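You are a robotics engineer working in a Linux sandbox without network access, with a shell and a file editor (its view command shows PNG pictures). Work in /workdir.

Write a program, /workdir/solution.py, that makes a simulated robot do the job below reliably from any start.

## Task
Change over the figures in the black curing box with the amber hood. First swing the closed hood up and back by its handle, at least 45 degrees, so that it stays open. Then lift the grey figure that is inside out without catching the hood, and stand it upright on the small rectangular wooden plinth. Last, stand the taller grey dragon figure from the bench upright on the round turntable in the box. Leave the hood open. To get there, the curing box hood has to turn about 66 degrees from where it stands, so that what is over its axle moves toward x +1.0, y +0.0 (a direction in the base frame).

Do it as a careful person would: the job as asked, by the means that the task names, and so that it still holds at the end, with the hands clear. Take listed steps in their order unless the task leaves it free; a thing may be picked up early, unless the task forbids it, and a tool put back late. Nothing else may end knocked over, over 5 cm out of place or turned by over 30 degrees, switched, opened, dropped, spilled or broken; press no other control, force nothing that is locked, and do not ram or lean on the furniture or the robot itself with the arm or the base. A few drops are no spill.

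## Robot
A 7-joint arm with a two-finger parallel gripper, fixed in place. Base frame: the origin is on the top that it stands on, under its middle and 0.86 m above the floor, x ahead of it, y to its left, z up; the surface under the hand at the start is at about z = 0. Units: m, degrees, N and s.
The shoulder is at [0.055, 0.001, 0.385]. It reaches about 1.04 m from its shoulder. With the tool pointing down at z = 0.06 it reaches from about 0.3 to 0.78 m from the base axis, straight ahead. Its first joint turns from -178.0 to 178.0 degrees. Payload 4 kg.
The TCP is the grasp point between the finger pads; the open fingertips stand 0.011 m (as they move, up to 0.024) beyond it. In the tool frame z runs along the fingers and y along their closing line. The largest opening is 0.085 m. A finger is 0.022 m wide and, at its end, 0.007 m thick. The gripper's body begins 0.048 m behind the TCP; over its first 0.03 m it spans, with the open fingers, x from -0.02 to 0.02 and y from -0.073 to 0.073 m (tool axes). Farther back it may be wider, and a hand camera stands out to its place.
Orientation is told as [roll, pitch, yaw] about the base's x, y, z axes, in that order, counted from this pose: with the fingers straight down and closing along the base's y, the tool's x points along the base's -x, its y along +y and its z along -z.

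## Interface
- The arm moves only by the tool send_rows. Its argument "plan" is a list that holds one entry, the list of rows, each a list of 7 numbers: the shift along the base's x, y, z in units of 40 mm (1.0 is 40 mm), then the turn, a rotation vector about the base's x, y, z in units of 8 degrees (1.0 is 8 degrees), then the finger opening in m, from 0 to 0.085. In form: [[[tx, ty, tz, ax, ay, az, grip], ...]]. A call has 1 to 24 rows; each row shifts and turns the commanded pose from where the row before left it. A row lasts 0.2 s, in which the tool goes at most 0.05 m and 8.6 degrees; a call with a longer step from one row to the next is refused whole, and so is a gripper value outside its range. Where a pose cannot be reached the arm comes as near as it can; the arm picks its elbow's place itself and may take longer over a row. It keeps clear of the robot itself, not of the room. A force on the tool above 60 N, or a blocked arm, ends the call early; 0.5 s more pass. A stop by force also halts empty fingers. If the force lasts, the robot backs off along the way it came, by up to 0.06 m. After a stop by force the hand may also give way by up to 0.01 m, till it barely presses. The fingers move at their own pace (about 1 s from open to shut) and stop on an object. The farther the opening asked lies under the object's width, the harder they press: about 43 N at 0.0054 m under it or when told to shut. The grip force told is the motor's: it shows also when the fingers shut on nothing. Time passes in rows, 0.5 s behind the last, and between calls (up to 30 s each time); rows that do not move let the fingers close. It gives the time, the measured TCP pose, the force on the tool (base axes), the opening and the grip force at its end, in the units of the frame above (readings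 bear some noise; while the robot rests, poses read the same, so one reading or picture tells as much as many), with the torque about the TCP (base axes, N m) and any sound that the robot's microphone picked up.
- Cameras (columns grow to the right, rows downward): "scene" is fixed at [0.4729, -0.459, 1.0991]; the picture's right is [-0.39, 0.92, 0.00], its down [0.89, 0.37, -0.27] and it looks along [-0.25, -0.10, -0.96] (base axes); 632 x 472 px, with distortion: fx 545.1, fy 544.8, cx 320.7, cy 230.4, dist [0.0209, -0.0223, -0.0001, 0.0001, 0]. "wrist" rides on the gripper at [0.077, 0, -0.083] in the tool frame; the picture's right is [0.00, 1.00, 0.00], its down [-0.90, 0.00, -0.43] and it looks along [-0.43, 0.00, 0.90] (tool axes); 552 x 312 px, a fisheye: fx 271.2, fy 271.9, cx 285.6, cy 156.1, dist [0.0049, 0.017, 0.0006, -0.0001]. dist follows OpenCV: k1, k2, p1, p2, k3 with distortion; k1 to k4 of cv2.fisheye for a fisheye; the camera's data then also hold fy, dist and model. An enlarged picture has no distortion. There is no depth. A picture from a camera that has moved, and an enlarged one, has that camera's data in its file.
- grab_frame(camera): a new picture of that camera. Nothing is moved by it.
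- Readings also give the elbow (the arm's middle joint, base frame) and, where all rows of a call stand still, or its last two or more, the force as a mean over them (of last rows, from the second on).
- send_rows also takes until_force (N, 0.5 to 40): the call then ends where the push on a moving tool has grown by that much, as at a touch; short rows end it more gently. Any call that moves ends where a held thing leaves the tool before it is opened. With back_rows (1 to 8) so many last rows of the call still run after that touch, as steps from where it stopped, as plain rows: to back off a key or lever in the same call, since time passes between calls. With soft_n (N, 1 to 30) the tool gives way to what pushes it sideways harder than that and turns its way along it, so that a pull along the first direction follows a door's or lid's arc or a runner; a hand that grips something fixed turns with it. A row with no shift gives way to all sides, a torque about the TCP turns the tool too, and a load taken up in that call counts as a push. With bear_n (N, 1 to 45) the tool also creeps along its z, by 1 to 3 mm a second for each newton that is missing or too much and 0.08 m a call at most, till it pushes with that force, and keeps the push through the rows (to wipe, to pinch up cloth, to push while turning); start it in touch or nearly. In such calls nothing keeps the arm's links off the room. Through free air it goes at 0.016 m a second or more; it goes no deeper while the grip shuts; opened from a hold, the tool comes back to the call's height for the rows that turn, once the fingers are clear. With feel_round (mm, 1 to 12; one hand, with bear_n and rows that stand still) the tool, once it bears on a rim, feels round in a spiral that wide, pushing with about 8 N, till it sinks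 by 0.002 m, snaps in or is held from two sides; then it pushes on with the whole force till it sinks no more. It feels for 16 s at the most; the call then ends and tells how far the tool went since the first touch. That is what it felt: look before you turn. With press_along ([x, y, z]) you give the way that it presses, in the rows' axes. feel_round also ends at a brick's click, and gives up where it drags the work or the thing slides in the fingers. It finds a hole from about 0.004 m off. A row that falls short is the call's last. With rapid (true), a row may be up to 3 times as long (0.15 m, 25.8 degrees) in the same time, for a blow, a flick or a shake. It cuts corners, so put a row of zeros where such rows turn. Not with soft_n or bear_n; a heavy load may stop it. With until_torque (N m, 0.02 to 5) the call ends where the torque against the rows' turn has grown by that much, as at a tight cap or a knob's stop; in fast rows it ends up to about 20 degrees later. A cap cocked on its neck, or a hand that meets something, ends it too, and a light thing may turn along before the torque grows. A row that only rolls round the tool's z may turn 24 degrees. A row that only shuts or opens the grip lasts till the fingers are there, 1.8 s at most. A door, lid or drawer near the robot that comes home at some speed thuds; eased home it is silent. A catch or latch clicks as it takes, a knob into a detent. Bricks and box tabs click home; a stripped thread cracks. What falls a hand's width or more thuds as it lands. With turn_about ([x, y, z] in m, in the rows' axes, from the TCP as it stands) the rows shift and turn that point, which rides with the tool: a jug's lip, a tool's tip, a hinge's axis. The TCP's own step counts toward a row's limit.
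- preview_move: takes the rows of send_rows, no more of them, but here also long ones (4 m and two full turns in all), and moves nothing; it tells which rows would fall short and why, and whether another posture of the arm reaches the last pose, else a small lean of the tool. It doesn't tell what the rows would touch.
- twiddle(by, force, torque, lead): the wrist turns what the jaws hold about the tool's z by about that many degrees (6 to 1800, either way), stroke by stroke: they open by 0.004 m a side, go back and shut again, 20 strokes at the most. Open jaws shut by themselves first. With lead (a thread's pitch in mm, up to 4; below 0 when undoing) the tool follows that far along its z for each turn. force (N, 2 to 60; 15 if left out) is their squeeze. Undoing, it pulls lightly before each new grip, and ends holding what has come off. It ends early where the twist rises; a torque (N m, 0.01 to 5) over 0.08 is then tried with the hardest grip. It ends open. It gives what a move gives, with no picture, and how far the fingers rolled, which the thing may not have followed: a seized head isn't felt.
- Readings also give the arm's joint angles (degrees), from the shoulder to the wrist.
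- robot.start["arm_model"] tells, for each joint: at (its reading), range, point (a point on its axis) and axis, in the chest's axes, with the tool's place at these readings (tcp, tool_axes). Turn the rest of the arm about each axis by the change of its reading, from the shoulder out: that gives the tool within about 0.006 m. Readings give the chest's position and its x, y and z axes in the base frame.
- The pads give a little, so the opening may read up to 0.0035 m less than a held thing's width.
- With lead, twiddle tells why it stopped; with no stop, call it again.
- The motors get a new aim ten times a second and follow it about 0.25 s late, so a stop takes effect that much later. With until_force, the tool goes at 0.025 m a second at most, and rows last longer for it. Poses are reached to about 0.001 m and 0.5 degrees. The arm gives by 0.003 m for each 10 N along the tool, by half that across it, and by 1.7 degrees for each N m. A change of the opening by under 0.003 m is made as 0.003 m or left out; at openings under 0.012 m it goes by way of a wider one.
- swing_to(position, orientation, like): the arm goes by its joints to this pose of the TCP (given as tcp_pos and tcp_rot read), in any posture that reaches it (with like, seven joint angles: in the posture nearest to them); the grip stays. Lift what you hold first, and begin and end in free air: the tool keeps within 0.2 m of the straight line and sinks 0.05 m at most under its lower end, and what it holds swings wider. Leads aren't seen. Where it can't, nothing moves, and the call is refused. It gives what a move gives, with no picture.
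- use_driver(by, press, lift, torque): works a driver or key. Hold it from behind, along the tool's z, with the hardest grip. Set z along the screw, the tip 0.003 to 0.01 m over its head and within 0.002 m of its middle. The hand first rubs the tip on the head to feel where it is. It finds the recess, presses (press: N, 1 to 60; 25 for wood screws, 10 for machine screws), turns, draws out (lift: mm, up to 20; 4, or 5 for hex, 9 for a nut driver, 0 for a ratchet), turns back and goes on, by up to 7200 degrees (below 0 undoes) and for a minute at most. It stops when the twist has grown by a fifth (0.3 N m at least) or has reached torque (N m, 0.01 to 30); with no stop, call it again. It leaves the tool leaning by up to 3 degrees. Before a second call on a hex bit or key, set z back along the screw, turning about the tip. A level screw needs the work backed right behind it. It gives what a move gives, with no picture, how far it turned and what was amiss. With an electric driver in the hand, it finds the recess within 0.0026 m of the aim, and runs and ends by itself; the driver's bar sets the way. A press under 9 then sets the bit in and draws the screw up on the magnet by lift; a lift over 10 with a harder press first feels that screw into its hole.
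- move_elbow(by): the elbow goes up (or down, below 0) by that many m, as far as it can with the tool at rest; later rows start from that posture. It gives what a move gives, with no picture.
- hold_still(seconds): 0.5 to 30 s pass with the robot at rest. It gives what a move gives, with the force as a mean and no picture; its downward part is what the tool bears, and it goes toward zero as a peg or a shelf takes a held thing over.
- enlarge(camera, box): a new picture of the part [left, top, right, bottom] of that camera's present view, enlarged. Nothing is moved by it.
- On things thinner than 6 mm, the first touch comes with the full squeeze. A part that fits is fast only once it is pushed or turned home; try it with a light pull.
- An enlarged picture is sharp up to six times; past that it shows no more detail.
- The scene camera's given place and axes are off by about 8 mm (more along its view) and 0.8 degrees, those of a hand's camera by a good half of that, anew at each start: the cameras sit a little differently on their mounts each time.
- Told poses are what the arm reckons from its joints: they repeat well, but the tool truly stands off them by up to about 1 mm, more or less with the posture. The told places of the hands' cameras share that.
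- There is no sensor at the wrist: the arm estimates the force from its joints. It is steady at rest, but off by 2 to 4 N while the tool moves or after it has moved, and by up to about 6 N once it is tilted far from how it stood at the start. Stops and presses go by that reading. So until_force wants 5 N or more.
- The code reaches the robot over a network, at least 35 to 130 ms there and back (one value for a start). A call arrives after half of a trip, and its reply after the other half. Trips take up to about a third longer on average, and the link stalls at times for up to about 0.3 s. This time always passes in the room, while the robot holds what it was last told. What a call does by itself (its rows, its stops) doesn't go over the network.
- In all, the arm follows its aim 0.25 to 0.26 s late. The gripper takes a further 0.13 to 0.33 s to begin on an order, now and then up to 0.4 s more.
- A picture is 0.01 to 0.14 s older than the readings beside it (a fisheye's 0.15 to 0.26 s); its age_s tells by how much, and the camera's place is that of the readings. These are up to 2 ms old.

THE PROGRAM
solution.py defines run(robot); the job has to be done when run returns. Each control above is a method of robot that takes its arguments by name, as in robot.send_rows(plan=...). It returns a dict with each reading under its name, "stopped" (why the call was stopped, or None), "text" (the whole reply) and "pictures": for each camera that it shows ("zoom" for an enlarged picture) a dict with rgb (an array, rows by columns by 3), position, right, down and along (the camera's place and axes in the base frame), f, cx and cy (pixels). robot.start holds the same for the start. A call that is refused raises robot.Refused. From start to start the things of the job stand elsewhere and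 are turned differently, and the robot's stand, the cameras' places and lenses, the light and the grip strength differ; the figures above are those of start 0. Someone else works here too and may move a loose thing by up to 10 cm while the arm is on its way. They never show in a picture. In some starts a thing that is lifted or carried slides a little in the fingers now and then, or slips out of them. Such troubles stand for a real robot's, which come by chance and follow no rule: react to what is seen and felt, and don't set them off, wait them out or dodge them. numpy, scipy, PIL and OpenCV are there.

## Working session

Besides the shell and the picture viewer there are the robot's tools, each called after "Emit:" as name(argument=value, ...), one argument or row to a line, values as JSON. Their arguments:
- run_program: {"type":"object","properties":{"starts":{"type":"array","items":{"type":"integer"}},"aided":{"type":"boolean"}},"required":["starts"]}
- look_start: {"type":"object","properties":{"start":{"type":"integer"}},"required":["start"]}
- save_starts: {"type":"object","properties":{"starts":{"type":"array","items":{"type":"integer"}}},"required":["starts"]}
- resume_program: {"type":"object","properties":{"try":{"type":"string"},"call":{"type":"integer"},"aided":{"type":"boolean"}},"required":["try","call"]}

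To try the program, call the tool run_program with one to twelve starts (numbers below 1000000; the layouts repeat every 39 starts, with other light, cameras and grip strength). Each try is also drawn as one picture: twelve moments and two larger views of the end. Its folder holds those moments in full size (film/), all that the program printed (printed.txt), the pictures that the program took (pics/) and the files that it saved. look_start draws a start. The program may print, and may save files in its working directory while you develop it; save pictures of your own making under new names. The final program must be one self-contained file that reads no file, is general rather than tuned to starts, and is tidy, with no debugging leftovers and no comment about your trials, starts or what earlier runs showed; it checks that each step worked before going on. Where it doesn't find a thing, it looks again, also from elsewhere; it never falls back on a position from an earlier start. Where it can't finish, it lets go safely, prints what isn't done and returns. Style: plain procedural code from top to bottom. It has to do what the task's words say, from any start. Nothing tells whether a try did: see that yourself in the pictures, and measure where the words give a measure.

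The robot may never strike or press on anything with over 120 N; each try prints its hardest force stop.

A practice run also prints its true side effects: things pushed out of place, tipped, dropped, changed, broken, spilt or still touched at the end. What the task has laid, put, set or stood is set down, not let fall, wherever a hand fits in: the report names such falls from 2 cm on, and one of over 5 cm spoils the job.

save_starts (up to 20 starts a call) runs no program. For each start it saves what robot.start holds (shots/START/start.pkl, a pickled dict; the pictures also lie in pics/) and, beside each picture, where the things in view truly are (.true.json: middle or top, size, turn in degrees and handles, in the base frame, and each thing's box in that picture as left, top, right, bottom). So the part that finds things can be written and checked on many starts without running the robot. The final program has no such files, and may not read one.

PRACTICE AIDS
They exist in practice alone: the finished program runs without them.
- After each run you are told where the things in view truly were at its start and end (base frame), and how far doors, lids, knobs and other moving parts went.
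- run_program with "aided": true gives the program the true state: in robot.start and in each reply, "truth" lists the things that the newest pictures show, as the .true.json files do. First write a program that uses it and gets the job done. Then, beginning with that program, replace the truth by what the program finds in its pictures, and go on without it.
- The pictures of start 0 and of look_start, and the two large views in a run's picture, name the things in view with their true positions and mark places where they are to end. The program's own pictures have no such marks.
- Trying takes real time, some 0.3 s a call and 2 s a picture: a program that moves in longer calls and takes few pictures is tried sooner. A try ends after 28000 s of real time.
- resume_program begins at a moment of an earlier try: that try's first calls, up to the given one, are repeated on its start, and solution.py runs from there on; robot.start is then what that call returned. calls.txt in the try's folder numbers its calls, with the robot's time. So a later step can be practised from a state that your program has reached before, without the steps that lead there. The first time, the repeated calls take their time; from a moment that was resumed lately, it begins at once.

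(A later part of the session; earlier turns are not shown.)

```bash
cd /workdir; sed -n 900,1240p solution.py
```

```text
    ramped = (way[:, 2] - 3 * np.maximum(np.abs(gone - gone[:, None]) - 0.008, 0)).max(1)
    drops += ramped - way[:, 2]
    way[:, 2] = ramped
    kept = np.diff((gone[-1] - gone) // 0.012, append=-1) != 0
    way, gone, low = way[kept], gone[kept], drops[kept] < CARRY_GAP + 0.014
    under = level((way[:, :3] + tool_axes(way) @ held.at)[:, None] + circle(0.016, 8)).max(1)
    step_up = np.diff(under, prepend=under[0]) > 0.015
    halts = (step_up | low & (gone > 0.04) & (~np.roll(low, -1) | (gone > 0.16))) & (gone[-1] - gone > 0.03)
    halts[-1] = True
    return np.concatenate([[raised(hand.pose, max(0.0, way[0, 2] - hand.pose[2]))], way]), halts.argmax() + 2

# ---------------------------------------------------------------- the job

def box_pose(pose):
    return pose_of(room.box.at + room.box.axes @ pose[:3], np.add(pose[3:], room.box_yaw * UP))


def is_at(pose, slack=0.005):
    gap = np.abs(hand.pose - pose)
    return gap[:3].max() < slack and gap[3:].max() < 4


def high(pose):
    """The pose at the height for travelling, drawn toward the shoulder if it is out of reach there."""
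    pose = raised(pose, max(0.0, TRAVEL_HEIGHT - pose[2]))
    arm = backed(pose, WRIST_BACK)[:3] - hand.shoulder
    excess = np.linalg.norm(arm[:2]) - np.sqrt(LONGEST_ARM ** 2 - arm[2] ** 2)
    return pose - max(0.0, excess) * np.r_[unit(arm[:2]), 0, 0, 0, 0]


def travel_way(pose):
    """Up, across and down. Wide turns are made upright over the middle of the bench."""
    way = [high(hand.pose), high(pose), pose]
    if abs(pose[5] - hand.pose[5]) > 100:
        way[1:1] = [np.r_[box_pose(REST)[:5], yaw] for yaw in (hand.pose[5], pose[5])]
    return way


def travel(pose):
    for _ in range(3):
        keep_elbow_up()
        if not move(*travel_way(pose)):
            return
    raise RuntimeError("the arm's way is blocked")


def look_from(poses):
    views = []
    for pose in poses:
        travel(box_pose(pose))
        views.append(take_view())
    return views


def set_box(pose):
    room.box, room.box_yaw = flat_body(pose), pose[2]


def rough_box():
    """Look for the box with the scene camera, then with the wrist camera from round the robot."""
    rows, columns = hand.robot.start["pictures"]["scene"]["rgb"].shape[:2]
    for swing in (0, -35, -35, 35, 35, 35, 35):
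        if swing:
            toward = bearing(hand.pose) + swing
            move(pose_of(turned(yaw=toward) @ [0.42, 0, 0.5], [0, -10, toward + 15]))
        scene = make_view(hand.robot.enlarge(camera="scene", box=[0, 0, columns, rows])["pictures"]["zoom"])
        found = spot_box(scene) or spot_box(take_view())
        if found:
            return found[0]
    raise RuntimeError("the curing box was not found")


def find_box():
    """Place the box exactly, and learn from the same views how the wrist camera sits."""
    for _ in range(2):
        rough = rough_box()
        set_box(rough)
        hand.lens.error = np.zeros(6)
        views = look_from(BENCH_LOOKS + BOX_LOOKS)
        hand.lens.error = mounting_error(views)
        pose, rating = fit_box([shifted(view, hand.lens.error) for view in views], rough)
        if rating > 0.6:
            return set_box(pose)
    raise RuntimeError("the curing box was not seen clearly")


def hood_is_open():
    for poses in ([HOOD_LOOK], [BOX_LOOKS[-1], BENCH_LOOKS[-1], HOOD_LOOK]):
        room.hood_angle, rating = fit_hood(look_from(poses))
        if rating > 0.4:
            return room.hood_angle > HOOD_OPEN
    raise RuntimeError("the hood was not seen clearly")


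def handle_pose(angle):
    """The hand comes from the side, so that one attitude serves the whole swing."""
    tool = room.box.axes @ turned(pitch=-22) @ turned(roll=-41) @ turned(yaw=90) * [-1, 1, -1]
    bar = room.box.at + room.box.axes @ (HINGE + turned(pitch=angle) @ (HANDLE - HINGE))
    return backed(pose_of(bar, angles_of(tool)), 0.015)


def open_hood():
    for _ in range(4):
        if hood_is_open():
            return
        angle = room.hood_angle if room.hood_angle > 3 else 0.0
        grasp = handle_pose(angle)
        hand.grip = 0.028
        travel(backed(grasp, 0.075))
        move(grasp, step=0.01, until_force=8)
        if is_at(grasp):
            set_grip(0.0)
            if 0.003 < hand.width < 0.012:
                move(*[handle_pose(a) for a in np.linspace(angle, HOOD_SWING, 25)[1:]])
            set_grip(0.018)
        move(backed(hand.pose, 0.06), step=0.015)
        move(np.r_[room.box.at + room.box.axes @ BESIDE_HOOD, grasp[3:]])
        set_grip(OPEN)
    if not hood_is_open():
        raise RuntimeError("the hood would not open")


def survey_bench():
    """Find the plinth, the jug and the small things in the way, and give the views."""
    views = []
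    for poses in (BENCH_LOOKS, BOX_LOOKS + [np.add(pose, [0.04, -0.04, -0.03, 0, 0, 15]) for pose in BENCH_LOOKS]):
        views += look_from(poses)
        plinth, rating = fit_plinth(views, bench_cells(0.012))
        if rating > 0.52:
            vars(room.plinth).update(vars(plinth))
            jug, rating = fit_jug(views)
            room.jug = jug if rating > 0.5 else None
            room.clutter = find_clutter(views)
            return views
    raise RuntimeError("the plinth was not found")


def look_down(place, flip):
    """Three close views from above, for stereo. Over the box they keep before the raised hood."""
    place = on_level(place, level(place))
    under_hood = within(place, room.box, BOX_SIZE, BOX_MIDDLE) * np.clip(local(place, room.box)[0] + 0.06, 0, 0.1)
    views = []
    for offset in circle(-0.033 if flip else 0.033, 3):
        over = pose_above(place - under_hood * room.box.axes[:, 0], 10 - 200 * under_hood)
        travel(over + np.r_[offset, 0, 0, 0])
        views.append(take_view(place + 0.03 * UP, 0.14))
    return views


def likely_places(figure):
    """Where the figure is expected, then whatever else stands on the bench and the box's top, nearest first."""
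    box_top = placed(grid([-0.12, 0], [-0.09, 0, 0.09], [0.0]), room.box.at, room.box.axes)
    cells = np.concatenate([map_cells()[1][room.clutter], box_top.repeat(20, 0)])
    cells = cells[within(cells, room.box, BENCH_SIZE, BENCH_MIDDLE) & near_enough(cells)]
    places = [spine(figure)[1]]
    while len(cells) and len(places) < 17:
        nearest = cells[np.linalg.norm(cells - places[0], axis=1).argmin()]
        places.append(cells[np.linalg.norm(cells - nearest, axis=1) < 0.06].mean(0))
        cells = cells[np.linalg.norm(cells - places[-1], axis=1) > 0.06]
    return places


def find_figure(figure, places, flip=False):
    """Look at these places in turn until the figure is seen, with flip from other sides. Says whether it was."""
    for place in places:
        views = look_down(place, flip)
        follow_plinth(views)
        found = fit_figure(figure, views, place)
        if found and np.linalg.norm((found.at - place)[:2]) > 0.055:
            found = fit_figure(figure, look_down(found.at, flip), found.at)
        if found:
            vars(figure).update(vars(found))
            return True
    return False


def first_guess(views):
    """Where the bench's views show a round black base."""
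    def score(places, scale):
        return base_match(views, on_level(places, 0.0), np.eye(3), scale)

    return on_level(best_fit(score, bench_cells(0.006)[:, :2], [0.006, 0.006], 0.004)[0], 0.0)


def has_moved(figure):
    """A last look, from the stand-off, for the rim of the figure's base, which shows best on the light bench."""
    view = take_view(figure.at, 0.08)
    feet = body(on_level(grid(*around(figure.at, 0.006, 0.001)), figure.at[2]), figure.axes)
    rating = (rim_match([view], feet, 0.0, 0.0015) + rim_match([view], feet, BASE_HEIGHT, 0.0015)).max()
    return rating < (0.5 if figure.at[2] < 0.01 and not figure.tried else 0.15)


def is_holding():
    return hand.grip == 0 and hand.width > 0.004 and hand.squeeze > 5


def let_go():
    set_grip(OPEN)
    hand.load = None
    move(backed(hand.pose, STAND_OFF), step=0.015)


def pick_up(figure, spots):
    """Grip the figure. Says whether it is held."""
    poses, costs = grasp_poses(figure, spots)
    untried = (pose for pose in poses[costs < 25] if not any(
        np.abs((pose - tried) * [1000, 1000, 1000, 1, 1, 1]).max() < 10 for tried in figure.tried))
    grasp = next((pose for pose in untried if in_reach(travel_way(way_in(pose)[0]) + way_in(pose))), None)
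    if grasp is None:
        raise RuntimeError(f"there is no room to take the {figure.name}")
    travel(way_in(grasp)[0])
    ready = not move(backed(grasp, STAND_OFF), step=0.02) and not has_moved(figure)
    figure.tried.append(grasp)
    if not ready:
        return False
    move(grasp, step=0.008, until_force=7)
    if is_at(grasp):
        figure.last_seen = take_view(), body(figure.at, figure.axes)
        set_grip(0.0)
        if is_holding() and follow_held(figure, take_view(), lifted=False):
            hand.load = figure
            return True
    let_go()
    return False


def touch_down(height):
    """Lower the hand until what it holds bears on something, expected at this height. Says whether it does."""
    for _ in range(2):
        borne = move(raised(hand.pose, level(hand.pose[:3]) + 0.01 - hand.pose[2]), step=0.0025, until_force=6)
        if hand.pose[2] < height + 0.005 or not is_holding():
            break
    return borne


def next_leg(figure, held, ends):
    """The first leg of the best way that the arm can follow to one of the end poses, or None."""
    ways = (carry_way(figure, held, ends[k:k + 2]) for k in range(0, 24, 2))
    return next((way[:count] for way, count in ways if in_reach(way)), None)


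def carry(figure, spots):
    """Carry the gripped figure to one of the spots, leg by leg, and let go once it is felt to stand.

    If it has shifted in the fingers, or they have closed in on it, it is set down nearby, to be gripped anew.
    """
    held = gripped = in_tool(figure, hand.pose)
    move(raised(hand.pose, CARRY_GAP), step=0.006)
    firm_width = max(THINNEST_HOLD, hand.width - 0.004)
    for legs_left in range(14, -1, -1):
        view = take_view()
        vars(figure).update(vars(in_room(held, hand.pose)))
        if not is_holding():
            return let_go()
        recognised = follow_held(figure, view, lifted=True)
        held = in_tool(figure, hand.pose)
        slide = local(np.zeros(3), held)[2] - local(np.zeros(3), gripped)[2]
        swung = held.axes[:, 2] @ gripped.axes[:, 2] < 0.94
        if spots is None and (not recognised or swung or slide > figure.safe_slide or hand.width < firm_width):
            spots = free_spots(figure)
        if figure.goal is room.plinth and follow_plinth([view]):
            map_room(figure)
        ends = set_down_poses(held, hand.pose, figure.goal.at[None] if spots is None else spots)[0]
        gaps = np.abs(ends[:8] - hand.pose)
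        there = (gaps[:, :2].max(1) < (0.005 if spots is None else 0.02)) & (gaps[:, 3:].max(1) < 9)
        leg = next_leg(figure, held, ends) if legs_left and not there.any() else None
        if leg is None:
            height = ends[there.argmax(), 2] if there.any() else hand.pose[2] - figure.at[2] + level(figure.at)
            if touch_down(height) or not legs_left:
                break
            spots, leg = free_spots(figure), [raised(hand.pose, height + CARRY_GAP - hand.pose[2])]
        keep_elbow_up()
        move(*leg, step=0.02)
    figure.tried.clear()
    let_go()


def follow_plinth(views):
    """Says whether these views show the plinth clearly better at a new place, and notes that place."""
    plinth, rating = fit_plinth(views, grid(*around(room.plinth.at, 0.11, 0.012), [0.0]))
    better = rating > max(0.55, plinth_match(views, room.plinth, 0.002) + 0.2)
    moved = better and np.linalg.norm(plinth.at - room.plinth.at) > 0.007
    if moved:
        vars(room.plinth).update(vars(plinth))
    return moved


def is_placed(figure):
    return is_standing(figure) and np.linalg.norm((figure.at - figure.goal.at)[:2]) < 0.013


def put_in_place(figure):
    """Move the figure until a look shows it upright in its place. If it has fallen, stand it up first."""
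    for _ in range(10):
        if not find_figure(figure, likely_places(figure)):
            survey_bench()
            if not find_figure(figure, likely_places(figure), flip=True):
                raise RuntimeError(f"the {figure.name} was not found")
        if is_placed(figure):
            return
        map_room(figure)
        spots = None if is_standing(figure) else free_spots(figure)
        if pick_up(figure, figure.goal.at[None] if spots is None else spots):
            carry(figure, spots)
            if is_placed(figure) and find_figure(figure, [figure.at]) and is_placed(figure):
                return
        survey_bench()
    raise RuntimeError(f"the {figure.name} could not be set in its place")


def run(robot):
    begin(robot)
    to_do = ["open the hood", "stand the robot figure on the plinth", "stand the dragon on the turntable"]
    try:
        find_box()
        open_hood()
        to_do.pop(0)
        views = survey_bench()
        robot_figure = SimpleNamespace(**ROBOT, at=room.box.at, axes=np.eye(3), goal=room.plinth, tried=[])
        dragon = SimpleNamespace(**DRAGON, at=first_guess(views), axes=np.eye(3), goal=room.box, tried=[])
        room.figures = [robot_figure, dragon]
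        find_figure(dragon, likely_places(dragon))
        put_in_place(robot_figure)
        to_do.pop(0)
        survey_bench()
        put_in_place(dragon)
        to_do = ["make sure that the robot figure still stands and the hood is still open"]
        put_in_place(robot_figure)
        open_hood()
        travel(box_pose(REST))
    except (RuntimeError, robot.Refused) as problem:
        if hand.load:
            touch_down(hand.pose[2] - CARRY_GAP)
        if hand.grip == 0:
            let_go()
        print(f"Stopped, since {problem}. Not done: {'; '.join(to_do)}.")
```

Emit:
run_program(
  starts=[2076,2077,2078,2079,2080,2081,2082,2083],
)

```text
start 2076: the program ran to its end; ended at 238 s after 181 calls; force stops 0; side effects: none; picture: runs/050_start2076/film.png
truly, at the start (base frame, m): curing box hood middle [0.464, -0.69, 0.125], turned to -0.0 degrees (shut 0.0, open 85.0); statue plinth middle [-0.001, -0.521, 0.013], turned 175.0 degrees; raw dragon casting middle [0.251, -0.591, 0.053], turned 154.0 degrees; resin casting manual middle [0.533, -0.064, 0.455], turned -90.0 degrees; turntable manual middle [0.54, -0.046, 0.455], turned -90.0 degrees; drum tuning manual middle [0.537, -0.028, 0.455], turned -90.0 degrees; patch wiring manual middle [0.542, -0.01, 0.455], turned -90.0 degrees; room acoustics manual middle [0.532, 0.008, 0.455], turned -90.0 degrees; mic placement manual middle [0.532, 0.026, 0.455], turned -90.0 degrees; valve data manual middle [0.541, 0.044, 0.455], turned -90.0 degrees; ultrasonic bath time knob middle [0.39, -0.36, 0.109], turned to 0.0 degrees (shut 0.0, open 60.0); tape deck manual middle [0.537, 0.062, 0.455], turned -90.0 degrees; ultrasonic bath start button middle [0.392, -0.415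, 0.103], slid to -0.0 (shut 0.0, open 0.002); soldering station heat knob middle [0.433, 0.055, 0.245], turned to -0.0 degrees (shut 0.0, open 270.0); cleaning tank middle [0.52, -0.42, 0.118], turned 0.0 degrees; pickup winder zero button middle [0.325, -0.128, 0.063], slid to -0.0 (shut 0.0, open 0.002)
truly, at the end (base frame, m): curing box hood middle [0.606, -0.69, 0.157], turned to 72.6 degrees (shut 0.0, open 85.0); raw robot casting middle [-0.003, -0.52, 0.061], turned -11.0 degrees; statue plinth middle [-0.001, -0.521, 0.013], turned 175.0 degrees; raw dragon casting middle [0.465, -0.691, 0.101], turned 154.0 degrees; curing box turntable top top [0.465, -0.69, 0.048], turned -108.0 degrees; water jug middle [0.145, -0.38, 0.073], turned -90.0 degrees; curing box start button middle [0.32, -0.62, 0.043], slid to -0.0 (shut 0.0, open 0.002); ultrasonic bath start button middle [0.392, -0.415, 0.103], slid to -0.0 (shut 0.0, open 0.002); ultrasonic bath time knob middle [0.39, -0.36, 0.109], turned to 0.0 degrees (shut 0.0, open 60.0); bright paint pot middle [0.244, -0.82, 0.023], turned 0.0 degrees; cleaning tank middle [0.52, -0.42, 0.118], turned 0.0 degrees; curing box turntable middle [0.465, -0.69, 0.045], turned to 17.8 degrees (shut 0.0, open 360.0); sponge middle [0.024, -0.82, 0.016]
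truly, parts that move: curing box hood turns from 0 (shut) to 85 (open) degrees: -0 at the start, -0 to 74.6 on the way, 72.6 at the end; ultrasonic bath time knob turns from 0 (shut) to 60 (open) degrees: 0 at the start, 0 to 0 on the way, 0 at the end; ultrasonic bath start button slides from 0 (shut) to 2 (open) mm: -0 at the start, -0 to -0 on the way, -0 at the end; soldering station heat knob turns from 0 (shut) to 270 (open) degrees: -0 at the start, -0 to -0 on the way, -0 at the end; pickup winder zero button slides from 0 (shut) to 2 (open) mm: -0 at the start, -0 to -0 on the way, -0 at the end; curing box start button slides from 0 (shut) to 2 (open) mm: -0 at the start, -0 to -0 on the way, -0 at the end; pickup winder wire spool turns from 0 (shut) to 360 (open) degrees: 0 at the start, 0 to 0 on the way, 0 at the end; paint mixer shake button slides from 0 (shut) to 2 (open) mm: -0 at the start, -0 to -0 on the way, -0 at the end

start 2077: the program ran to its end; ended at 278 s after 197 calls; force stops 0; side effects: none; picture: runs/050_start2077/film.png
truly, at the start (base frame, m): curing box hood middle [0.464, -0.64, 0.125], turned to -0.0 degrees (shut 0.0, open 85.0); statue plinth middle [0.022, -0.612, 0.013], turned -43.0 degrees; raw dragon casting middle [0.203, -0.623, 0.053], turned -107.0 degrees; water jug middle [0.145, -0.33, 0.073], turned -90.0 degrees
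truly, at the end (base frame, m): curing box hood middle [0.605, -0.64, 0.157], turned to 72.0 degrees (shut 0.0, open 85.0); raw robot casting middle [0.022, -0.612, 0.061], turned 82.0 degrees; statue plinth middle [0.022, -0.612, 0.013], turned -43.0 degrees; raw dragon casting middle [0.468, -0.642, 0.101], turned 3.0 degrees; curing box turntable top top [0.465, -0.64, 0.048], turned -89.0 degrees; water jug middle [0.145, -0.33, 0.073], turned -90.0 degrees; curing box start button middle [0.32, -0.57, 0.043], slid to -0.0 (shut 0.0, open 0.002); ultrasonic bath start button middle [0.392, -0.365, 0.103], slid to -0.0 (shut 0.0, open 0.002); ultrasonic bath time knob middle [0.39, -0.31, 0.109], turned to 0.0 degrees (shut 0.0, open 60.0); bright paint pot middle [0.251, -0.77, 0.023], turned 0.0 degrees; cleaning tank middle [0.52, -0.37, 0.118], turned 0.0 degrees; curing box turntable middle [0.465, -0.64, 0.045], turned to -0.8 degrees (shut 0.0, open 360.0); sponge middle [0.031, -0.77, 0.016]
truly, parts that move: curing box hood turns from 0 (shut) to 85 (open) degrees: -0 at the start, -0 to 74 on the way, 72 at the end; ultrasonic bath start button slides from 0 (shut) to 2 (open) mm: -0 at the start, -0 to -0 on the way, -0 at the end; ultrasonic bath time knob turns from 0 (shut) to 60 (open) degrees: 0 at the start, 0 to 0 on the way, 0 at the end; curing box start button slides from 0 (shut) to 2 (open) mm: -0 at the start, -0 to -0 on the way, -0 at the end; pickup winder wire spool turns from 0 (shut) to 360 (open) degrees: 0 at the start, 0 to 0 on the way, 0 at the end; paint mixer shake button slides from 0 (shut) to 2 (open) mm: -0 at the start, -0 to -0 on the way, -0 at the end; badge press lever turns from 0 (shut) to 35 (open) degrees: -0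 at the start, -0 to -0 on the way, -0 at the end; paint mixer spinning cup turns from 0 (shut) to 360 (open) degrees: 0 at the start, 0 to 0 on the way, 0 at the end

start 2078: the program ran to its end; ended at 241 s after 177 calls; force stops 0; side effects: none; picture: runs/050_start2078/film.png
truly, at the start (base frame, m): curing box hood middle [0.464, -0.64, 0.125], turned to -0.0 degrees (shut 0.0, open 85.0); statue plinth middle [0.095, -0.563, 0.013], turned 86.0 degrees; raw dragon casting middle [0.101, -0.705, 0.053], turned 96.0 degrees; ultrasonic bath start button middle [0.392, -0.365, 0.103], slid to -0.0 (shut 0.0, open 0.002); ultrasonic bath time knob middle [0.39, -0.31, 0.109], turned to 0.0 degrees (shut 0.0, open 60.0); water jug middle [0.145, -0.33, 0.073], turned -90.0 degrees; curing box start button middle [0.32, -0.57, 0.043], slid to -0.0 (shut 0.0, open 0.002); cleaning tank middle [0.52, -0.37, 0.118], turned 0.0 degrees
truly, at the end (base frame, m): curing box hood middle [0.604, -0.64, 0.158], turned to 71.6 degrees (shut 0.0, open 85.0); raw robot casting middle [0.093, -0.561, 0.061], turned -4.0 degrees; statue plinth middle [0.095, -0.563, 0.013], turned 86.0 degrees; raw dragon casting middle [0.468, -0.635, 0.101], turned 105.0 degrees; curing box turntable top top [0.465, -0.64, 0.048], turned -92.0 degrees; water jug middle [0.145, -0.33, 0.073], turned -90.0 degrees; curing box start button middle [0.32, -0.57, 0.043], slid to -0.0 (shut 0.0, open 0.002); ultrasonic bath start button middle [0.392, -0.365, 0.103], slid to -0.0 (shut 0.0, open 0.002); ultrasonic bath time knob middle [0.39, -0.31, 0.109], turned to 0.0 degrees (shut 0.0, open 60.0); cleaning tank middle [0.52, -0.37, 0.118], turned 0.0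 degrees; curing box turntable middle [0.465, -0.64, 0.045], turned to 1.7 degrees (shut 0.0, open 360.0)
truly, parts that move: curing box hood turns from 0 (shut) to 85 (open) degrees: -0 at the start, -0 to 73.6 on the way, 71.6 at the end; ultrasonic bath start button slides from 0 (shut) to 2 (open) mm: -0 at the start, -0 to -0 on the way, -0 at the end; ultrasonic bath time knob turns from 0 (shut) to 60 (open) degrees: 0 at the start, 0 to 0 on the way, 0 at the end; curing box start button slides from 0 (shut) to 2 (open) mm: -0 at the start, -0 to -0 on the way, -0 at the end; pickup winder wire spool turns from 0 (shut) to 360 (open) degrees: 0 at the start, 0 to 0 on the way, 0 at the end; paint mixer shake button slides from 0 (shut) to 2 (open) mm: -0 at the start, -0 to -0 on the way, -0 at the end; paint mixer spinning cup turns from 0 (shut) to 360 (open) degrees: 0 at the start, 0 to 0 on the way, 0 at the end; badge press lever turns from 0 (shut) to 35 (open) degrees: -0 at the start, -0 to -0 on the way, -0 at the end

start 2079: the program ran to its end; ended at 244 s after 166 calls; force stops 0; side effects: none; picture: runs/050_start2079/film.png
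truly, at the start (base frame, m): curing box hood middle [0.464, -0.69, 0.125], turned to -0.0 degrees (shut 0.0, open 85.0); statue plinth middle [0.218, -0.672, 0.013], turned -157.0 degrees; raw dragon casting middle [0.278, -0.504, 0.053], turned -72.0 degrees; water jug middle [0.145, -0.38, 0.073], turned -90.0 degrees
truly, at the end (base frame, m): curing box hood middle [0.606, -0.69, 0.157], turned to 72.3 degrees (shut 0.0, open 85.0); raw robot casting middle [0.218, -0.675, 0.061], turned 68.0 degrees; statue plinth middle [0.218, -0.672, 0.013], turned -157.0 degrees; raw dragon casting middle [0.463, -0.688, 0.101], turned -142.0 degrees; curing box turntable top top [0.465, -0.69, 0.048], turned -90.0 degrees; water jug middle [0.145, -0.38, 0.073], turned -90.0 degrees; curing box start button middle [0.32, -0.62, 0.043], slid to -0.0 (shut 0.0, open 0.002); ultrasonic bath start button middle [0.392, -0.415, 0.103], slid to -0.0 (shut 0.0, open 0.002); ultrasonic bath time knob middle [0.39, -0.36, 0.109], turned to 0.0 degrees (shut 0.0, open 60.0); bright paint pot middle [0.206, -0.82, 0.023], turned 0.0 degrees; cleaning tank middle [0.52, -0.42, 0.118], turned 0.0 degrees; curing box turntable middle [0.465, -0.69, 0.045], turned to -0.1 degrees (shut 0.0, open 360.0)
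truly, parts that move: curing box hood turns from 0 (shut) to 85 (open) degrees: -0 at the start, -0 to 74 on the way, 72.3 at the end; ultrasonic bath start button slides from 0 (shut) to 2 (open) mm: -0 at the start, -0 to -0 on the way, -0 at the end; ultrasonic bath time knob turns from 0 (shut) to 60 (open) degrees: 0 at the start, 0 to 0 on the way, 0 at the end; curing box start button slides from 0 (shut) to 2 (open) mm: -0 at the start, -0 to -0 on the way, -0 at the end; pickup winder wire spool turns from 0 (shut) to 360 (open) degrees: 0 at the start, 0 to 0 on the way, 0 at the end; paint mixer shake button slides from 0 (shut) to 2 (open) mm: -0 at the start, -0 to -0 on the way, -0 at the end; badge press lever turns from 0 (shut) to 35 (open) degrees: -0 at the start, -0 to -0 on the way, -0 at the end; paint mixer spinning cup turns from 0 (shut) to 360 (open) degrees: 0 at the start, 0 to 0 on the way, 0 at the end

start 2080: the program ran to its end; ended at 265 s after 187 calls; force stops 0; side effects: none; picture: runs/050_start2080/film.png
truly, at the start (base frame, m): curing box hood middle [0.464, -0.64, 0.125], turned to -0.0 degrees (shut 0.0, open 85.0); statue plinth middle [0.1, -0.795, 0.013], turned -122.0 degrees; raw dragon casting middle [0.039, -0.508, 0.053], turned -153.0 degrees; ultrasonic bath start button middle [0.392, -0.365, 0.103], slid to -0.0 (shut 0.0, open 0.002); ultrasonic bath time knob middle [0.39, -0.31, 0.109], turned to 0.0 degrees (shut 0.0, open 60.0); water jug middle [0.145, -0.33, 0.073], turned -90.0 degrees; cleaning tank middle [0.52, -0.37, 0.118], turned 0.0 degrees; curing box start button middle [0.32, -0.57, 0.043], slid to -0.0 (shut 0.0, open 0.002)
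truly, at the end (base frame, m): curing box hood middle [0.605, -0.64, 0.158], turned to 72.0 degrees (shut 0.0, open 85.0); raw robot casting middle [0.099, -0.794, 0.061], turned -42.0 degrees; statue plinth middle [0.1, -0.795, 0.013], turned -122.0 degrees; raw dragon casting middle [0.469, -0.644, 0.101], turned 7.0 degrees; curing box turntable top top [0.465, -0.64, 0.048], turned -93.0 degrees; water jug middle [0.145, -0.33, 0.073], turned -90.0 degrees; curing box start button middle [0.32, -0.57, 0.043], slid to -0.0 (shut 0.0, open 0.002); ultrasonic bath start button middle [0.392, -0.365, 0.103], slid to -0.0 (shut 0.0, open 0.002); ultrasonic bath time knob middle [0.39, -0.31, 0.109], turned to 0.0 degrees (shut 0.0, open 60.0); bright paint pot middle [0.199, -0.77, 0.023], turned 0.0 degrees; cleaning tank middle [0.52, -0.37, 0.118], turned 0.0 degrees; curing box turntable middle [0.465, -0.64, 0.045], turned to 3.0 degrees (shut 0.0, open 360.0)
truly, parts that move: curing box hood turns from 0 (shut) to 85 (open) degrees: -0 at the start, -0 to 73.9 on the way, 72 at the end; ultrasonic bath start button slides from 0 (shut) to 2 (open) mm: -0 at the start, -0 to -0 on the way, -0 at the end; ultrasonic bath time knob turns from 0 (shut) to 60 (open) degrees: 0 at the start, 0 to 0 on the way, 0 at the end; curing box start button slides from 0 (shut) to 2 (open) mm: -0 at the start, -0 to -0 on the way, -0 at the end; pickup winder wire spool turns from 0 (shut) to 360 (open) degrees: 0 at the start, 0 to 0 on the way, 0 at the end; paint mixer shake button slides from 0 (shut) to 2 (open) mm: -0 at the start, -0 to -0 on the way, -0 at the end; badge press lever turns from 0 (shut) to 35 (open) degrees: -0 at the start, -0 to -0 on the way, -0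 at the end; paint mixer spinning cup turns from 0 (shut) to 360 (open) degrees: 0 at the start, 0 to 0 on the way, 0 at the end

start 2081: the program ran to its end; ended at 251 s after 182 calls; force stops 0; side effects: none; picture: runs/050_start2081/film.png
truly, at the start (base frame, m): curing box hood middle [0.464, -0.69, 0.125], turned to -0.0 degrees (shut 0.0, open 85.0); statue plinth middle [0.061, -0.654, 0.013], turned 160.0 degrees; raw dragon casting middle [0.024, -0.481, 0.053], turned -151.0 degrees; water jug middle [0.145, -0.38, 0.073], turned -90.0 degrees
truly, at the end (base frame, m): curing box hood middle [0.605, -0.69, 0.157], turned to 72.3 degrees (shut 0.0, open 85.0); raw robot casting middle [0.06, -0.657, 0.061], turned -129.0 degrees; statue plinth middle [0.061, -0.654, 0.013], turned 160.0 degrees; raw dragon casting middle [0.465, -0.686, 0.101], turned -148.0 degrees; curing box turntable top top [0.465, -0.69, 0.048], turned -92.0 degrees; water jug middle [0.145, -0.38, 0.073], turned -90.0 degrees; curing box start button middle [0.32, -0.62, 0.043], slid to -0.0 (shut 0.0, open 0.002); ultrasonic bath start button middle [0.392, -0.415, 0.103], slid to -0.0 (shut 0.0, open 0.002); ultrasonic bath time knob middle [0.39, -0.36, 0.109], turned to 0.0 degrees (shut 0.0, open 60.0); bright paint pot middle [0.253, -0.82, 0.023], turned 0.0 degrees; cleaning tank middle [0.52, -0.42, 0.118], turned 0.0 degrees; curing box turntable middle [0.465, -0.69, 0.045], turned to 1.5 degrees (shut 0.0, open 360.0); sponge middle [0.033, -0.82, 0.016]
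truly, parts that move: curing box hood turns from 0 (shut) to 85 (open) degrees: -0 at the start, -0 to 74 on the way, 72.3 at the end; ultrasonic bath start button slides from 0 (shut) to 2 (open) mm: -0 at the start, -0 to -0 on the way, -0 at the end; ultrasonic bath time knob turns from 0 (shut) to 60 (open) degrees: 0 at the start, 0 to 0 on the way, 0 at the end; curing box start button slides from 0 (shut) to 2 (open) mm: -0 at the start, -0 to -0 on the way, -0 at the end; paint mixer shake button slides from 0 (shut) to 2 (open) mm: -0 at the start, -0 to -0 on the way, -0 at the end; badge press lever turns from 0 (shut) to 35 (open) degrees: -0 at the start, -0 to -0 on the way, -0 at the end; paint mixer spinning cup turns from 0 (shut) to 360 (open) degrees: 0 at the start, 0 to 0 on the way, 0 at the end; badge press ram slides from 0 (shut) to 87 (open) mm: -0 at the start, -0 to -0 on the way, -0 at the end

start 2082: the program ran to its end; ended at 376 s after 262 calls; force stops 0; side effects: none; picture: runs/050_start2082/film.png
truly, at the start (base frame, m): curing box hood middle [0.464, -0.64, 0.125], turned to -0.0 degrees (shut 0.0, open 85.0); statue plinth middle [0.214, -0.689, 0.013], turned -11.0 degrees; raw dragon casting middle [0.292, -0.37, 0.053], turned 156.0 degrees; ultrasonic bath time knob middle [0.39, -0.31, 0.109], turned to 0.0 degrees (shut 0.0, open 60.0); ultrasonic bath start button middle [0.392, -0.365, 0.103], slid to -0.0 (shut 0.0, open 0.002); cleaning tank middle [0.52, -0.37, 0.118], turned 0.0 degrees; resin casting manual middle [0.533, -0.014, 0.455], turned -90.0 degrees; drum tuning manual middle [0.537, 0.022, 0.455], turned -90.0 degrees; pickup winder zero button middle [0.325, -0.078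, 0.063], slid to -0.0 (shut 0.0, open 0.002); water jug middle [0.145, -0.33, 0.073], turned -90.0 degrees; curing box start button middle [0.32, -0.57, 0.043], slid to -0.0 (shut 0.0, open 0.002)
truly, at the end (base frame, m): curing box hood middle [0.604, -0.64, 0.158], turned to 71.6 degrees (shut 0.0, open 85.0); raw robot casting middle [0.219, -0.686, 0.061], turned -114.0 degrees; statue plinth middle [0.214, -0.689, 0.013], turned -11.0 degrees; raw dragon casting middle [0.466, -0.639, 0.101], turned 123.0 degrees; curing box turntable top top [0.465, -0.64, 0.048], turned 28.0 degrees; water jug middle [0.145, -0.33, 0.073], turned -90.0 degrees; curing box start button middle [0.32, -0.57, 0.043], slid to -0.0 (shut 0.0, open 0.002); ultrasonic bath start button middle [0.392, -0.365, 0.103], slid to -0.0 (shut 0.0, open 0.002); ultrasonic bath time knob middle [0.39, -0.31, 0.109], turned to 0.0 degrees (shut 0.0, open 60.0); bright paint pot middle [0.247, -0.77, 0.023], turned 0.0 degrees; cleaning tank middle [0.52, -0.37, 0.118], turned 0.0 degrees; curing box turntable middle [0.465, -0.64, 0.045], turned to -117.8 degrees (shut 0.0, open 360.0); sponge middle [0.027, -0.77, 0.016]
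truly, parts that move: curing box hood turns from 0 (shut) to 85 (open) degrees: -0 at the start, -0 to 73.5 on the way, 71.6 at the end; ultrasonic bath time knob turns from 0 (shut) to 60 (open) degrees: 0 at the start, 0 to 0 on the way, 0 at the end; ultrasonic bath start button slides from 0 (shut) to 2 (open) mm: -0 at the start, -0 to -0 on the way, -0 at the end; pickup winder zero button slides from 0 (shut) to 2 (open) mm: -0 at the start, -0 to -0 on the way, -0 at the end; curing box start button slides from 0 (shut) to 2 (open) mm: -0 at the start, -0 to -0 on the way, -0 at the end; paint mixer shake button slides from 0 (shut) to 2 (open) mm: -0 at the start, -0 to -0 on the way, -0 at the end; badge press lever turns from 0 (shut) to 35 (open) degrees: -0 at the start, -0 to -0 on the way, -0 at the end; paint mixer spinning cup turns from 0 (shut) to 360 (open) degrees: 0 at the start, 0 to 0 on the way, 0 at the end

start 2083: the program ran to its end; ended at 278 s after 191 calls; force stops 0; side effects: none; picture: runs/050_start2083/film.png
truly, at the start (base frame, m): curing box hood middle [0.464, -0.69, 0.125], turned to -0.0 degrees (shut 0.0, open 85.0); statue plinth middle [0.008, -0.71, 0.013], turned 99.0 degrees; raw dragon casting middle [0.084, -0.529, 0.053], turned 159.0 degrees; resin casting manual middle [0.533, -0.064, 0.455], turned -90.0 degrees; ultrasonic bath time knob middle [0.39, -0.36, 0.109], turned to 0.0 degrees (shut 0.0, open 60.0); water jug middle [0.145, -0.38, 0.073], turned -90.0 degrees; ultrasonic bath start button middle [0.392, -0.415, 0.103], slid to -0.0 (shut 0.0, open 0.002); patch wiring manual middle [0.542, -0.01, 0.455], turned -90.0 degrees; pickup winder wire spool middle [0.175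, -0.126, 0.076], turned to 0.0 degrees (shut 0.0, open 360.0); room acoustics manual middle [0.532, 0.008, 0.455], turned -90.0 degrees; pickup winder crank middle [0.225, -0.079, 0.094], turned to 0.0 degrees (shut 0.0, open 360.0); mic placement manual middle [0.532, 0.026, 0.455], turned -90.0 degrees
truly, at the end (base frame, m): curing box hood middle [0.605, -0.69, 0.157], turned to 72.1 degrees (shut 0.0, open 85.0); raw robot casting middle [0.004, -0.707, 0.061], turned -25.0 degrees; statue plinth middle [0.008, -0.71, 0.013], turned 99.0 degrees; raw dragon casting middle [0.464, -0.69, 0.101], turned -16.0 degrees; curing box turntable top top [0.465, -0.69, 0.048], turned -39.0 degrees; water jug middle [0.145, -0.38, 0.073], turned -90.0 degrees; curing box start button middle [0.32, -0.62, 0.043], slid to -0.0 (shut 0.0, open 0.002); ultrasonic bath start button middle [0.392, -0.415, 0.103], slid to -0.0 (shut 0.0, open 0.002); cleaning tank middle [0.52, -0.42, 0.118], turned 0.0 degrees; curing box turntable middle [0.465, -0.69, 0.045], turned to -51.5 degrees (shut 0.0, open 360.0)
truly, parts that move: curing box hood turns from 0 (shut) to 85 (open) degrees: -0 at the start, -0 to 74.3 on the way, 72.1 at the end; ultrasonic bath time knob turns from 0 (shut) to 60 (open) degrees: 0 at the start, 0 to 0 on the way, 0 at the end; ultrasonic bath start button slides from 0 (shut) to 2 (open) mm: -0 at the start, -0 to -0 on the way, -0 at the end; pickup winder wire spool turns from 0 (shut) to 360 (open) degrees: 0 at the start, 0 to 0 on the way, 0 at the end; pickup winder crank turns from 0 (shut) to 360 (open) degrees: 0 at the start, 0 to 0 on the way, 0 at the end; curing box start button slides from 0 (shut) to 2 (open) mm: -0 at the start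, -0 to -0 on the way, -0 at the end; paint mixer shake button slides from 0 (shut) to 2 (open) mm: -0 at the start, -0 to -0 on the way, -0 at the end; badge press lever turns from 0 (shut) to 35 (open) degrees: -0 at the start, -0 to -0 on the way, -0 at the end
```

```bash
cd /workdir; cat dev/strip.py; cat runs/050_start2082/printed.txt; sed -n 1,270p runs/050_start2082/calls.txt | cut -c1-150 | sed -n 50,270p | awk 'NR%1==0' | head -60
```

```text
import sys,glob,json,cv2,numpy as np
rows=[]
for r in sys.argv[1:]:
    fs=sorted(glob.glob(f'/workdir/runs/{r}/pics/*zoom*.png'))
    low=[f for f in fs if json.load(open(f[:-4]+'.json'))['position'][2]<0.27]
    ims=[cv2.resize((255*(cv2.imread(f)/255.)**0.65).astype(np.uint8),(125,125),interpolation=cv2.INTER_AREA) for f in low]
    for im,f in zip(ims,low): cv2.putText(im,f.split('/')[-1][:3],(2,12),0,0.4,(0,0,255))
    while len(ims)%12: ims.append(np.zeros_like(ims[0]))
    rows+=[np.hstack(ims[i:i+12]) for i in range(0,len(ims),12)]+[np.full((6,1500,3),255,np.uint8)]
cv2.imwrite('/workdir/dev/v.png',np.vstack(rows))
50 72.6 s send_rows
51 72.7 s enlarge
52 73.8 s send_rows
53 74.7 s send_rows
54 74.8 s enlarge
55 80.2 s send_rows
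56 81.9 s send_rows
57 82.0 s enlarge
58 83.2 s send_rows
59 84.2 s send_rows
60 84.2 s enlarge
61 85.3 s send_rows
62 86.3 s send_rows
63 86.3 s enlarge
64 90.5 s preview_move
65 94.6 s send_rows
66 96.0 s send_rows
67 97.0 s send_rows
68 97.0 s enlarge
69 100.5 s send_rows
70 101.4 s send_rows
71 101.5 s enlarge
72 103.5 s send_rows
73 104.4 s send_rows
74 104.5 s enlarge
75 105.5 s send_rows
76 106.5 s send_rows
77 106.6 s enlarge
78 107.8 s preview_move
79 110.3 s send_rows
80 111.3 s send_rows
81 111.4 s enlarge
82 115.5 s send_rows
83 116.9 s send_rows
84 118.5 s send_rows
85 121.6 s send_rows
86 122.5 s send_rows
87 122.6 s enlarge
88 124.7 s send_rows
89 125.6 s send_rows
90 125.7 s enlarge
91 128.1 s send_rows
92 129.0 s send_rows
93 129.1 s enlarge
94 131.3 s send_rows
95 133.0 s send_rows
96 133.1 s enlarge
97 136.6 s send_rows
98 137.5 s send_rows
99 137.6 s enlarge
100 138.8 s send_rows
101 139.8 s send_rows
102 139.8 s enlarge
103 140.9 s send_rows
104 141.8 s send_rows
105 141.9 s enlarge
106 146.1 s preview_move
107 151.5 s send_rows
108 156.8 s send_rows
109 158.2 s send_rows
```

View /workdir/runs/050_start2082/film.png

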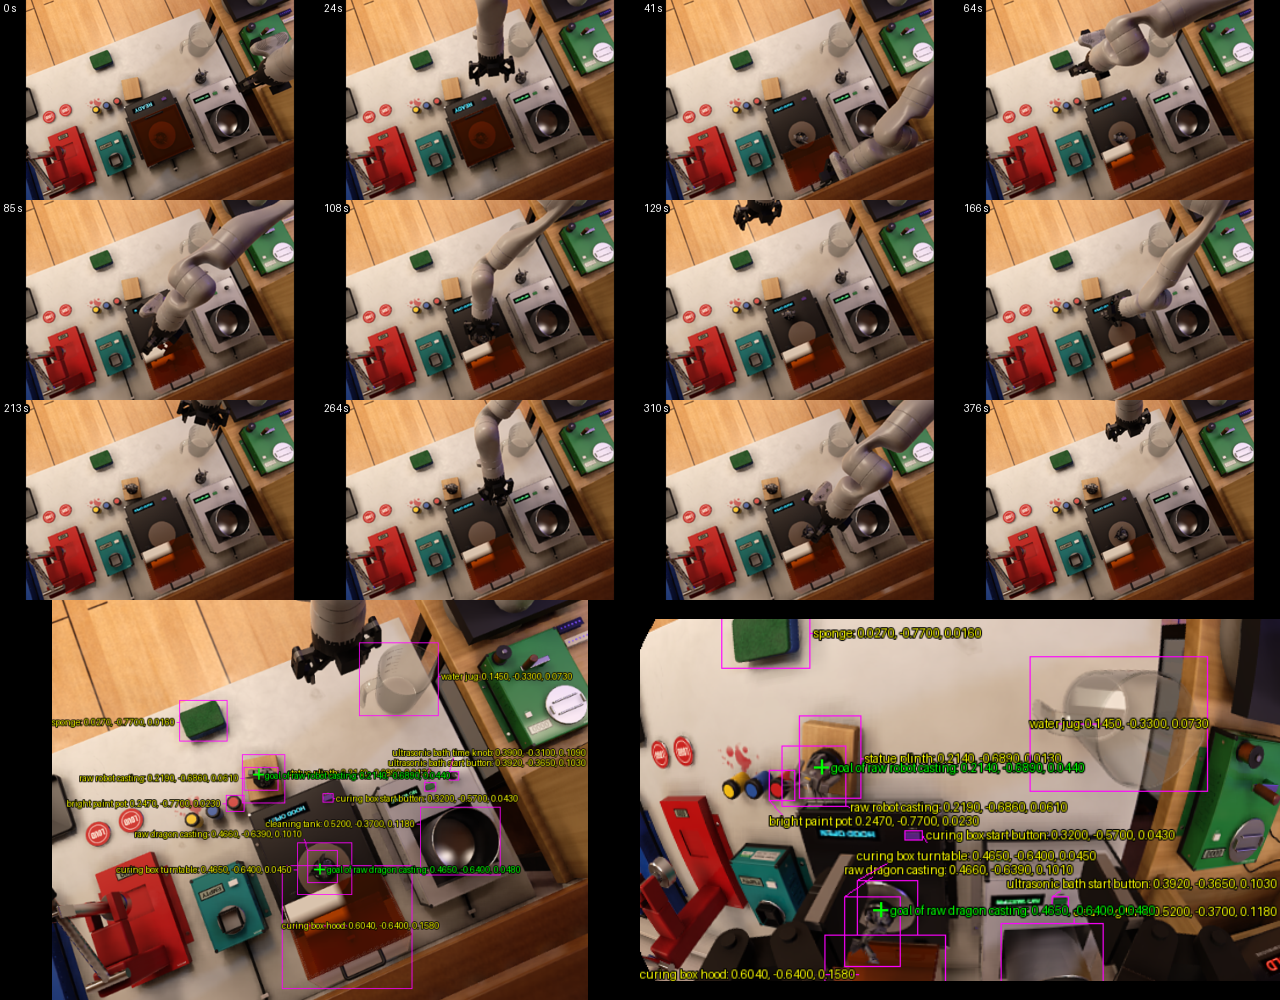

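```bash
cd /workdir; python3 dev/strip.py 050_start2082 050_start2083; ls runs/050_start2082 runs/050_start2082/film
```

```text
runs/050_start2082:
calls.txt
film
film.png
pics
printed.txt
solution.py

runs/050_start2082/film:
00_0s.png
01_24s.png
02_41s.png
03_64s.png
04_85s.png
05_108s.png
06_129s.png
07_166s.png
08_213s.png
09_264s.png
10_310s.png
11_376s.png
```

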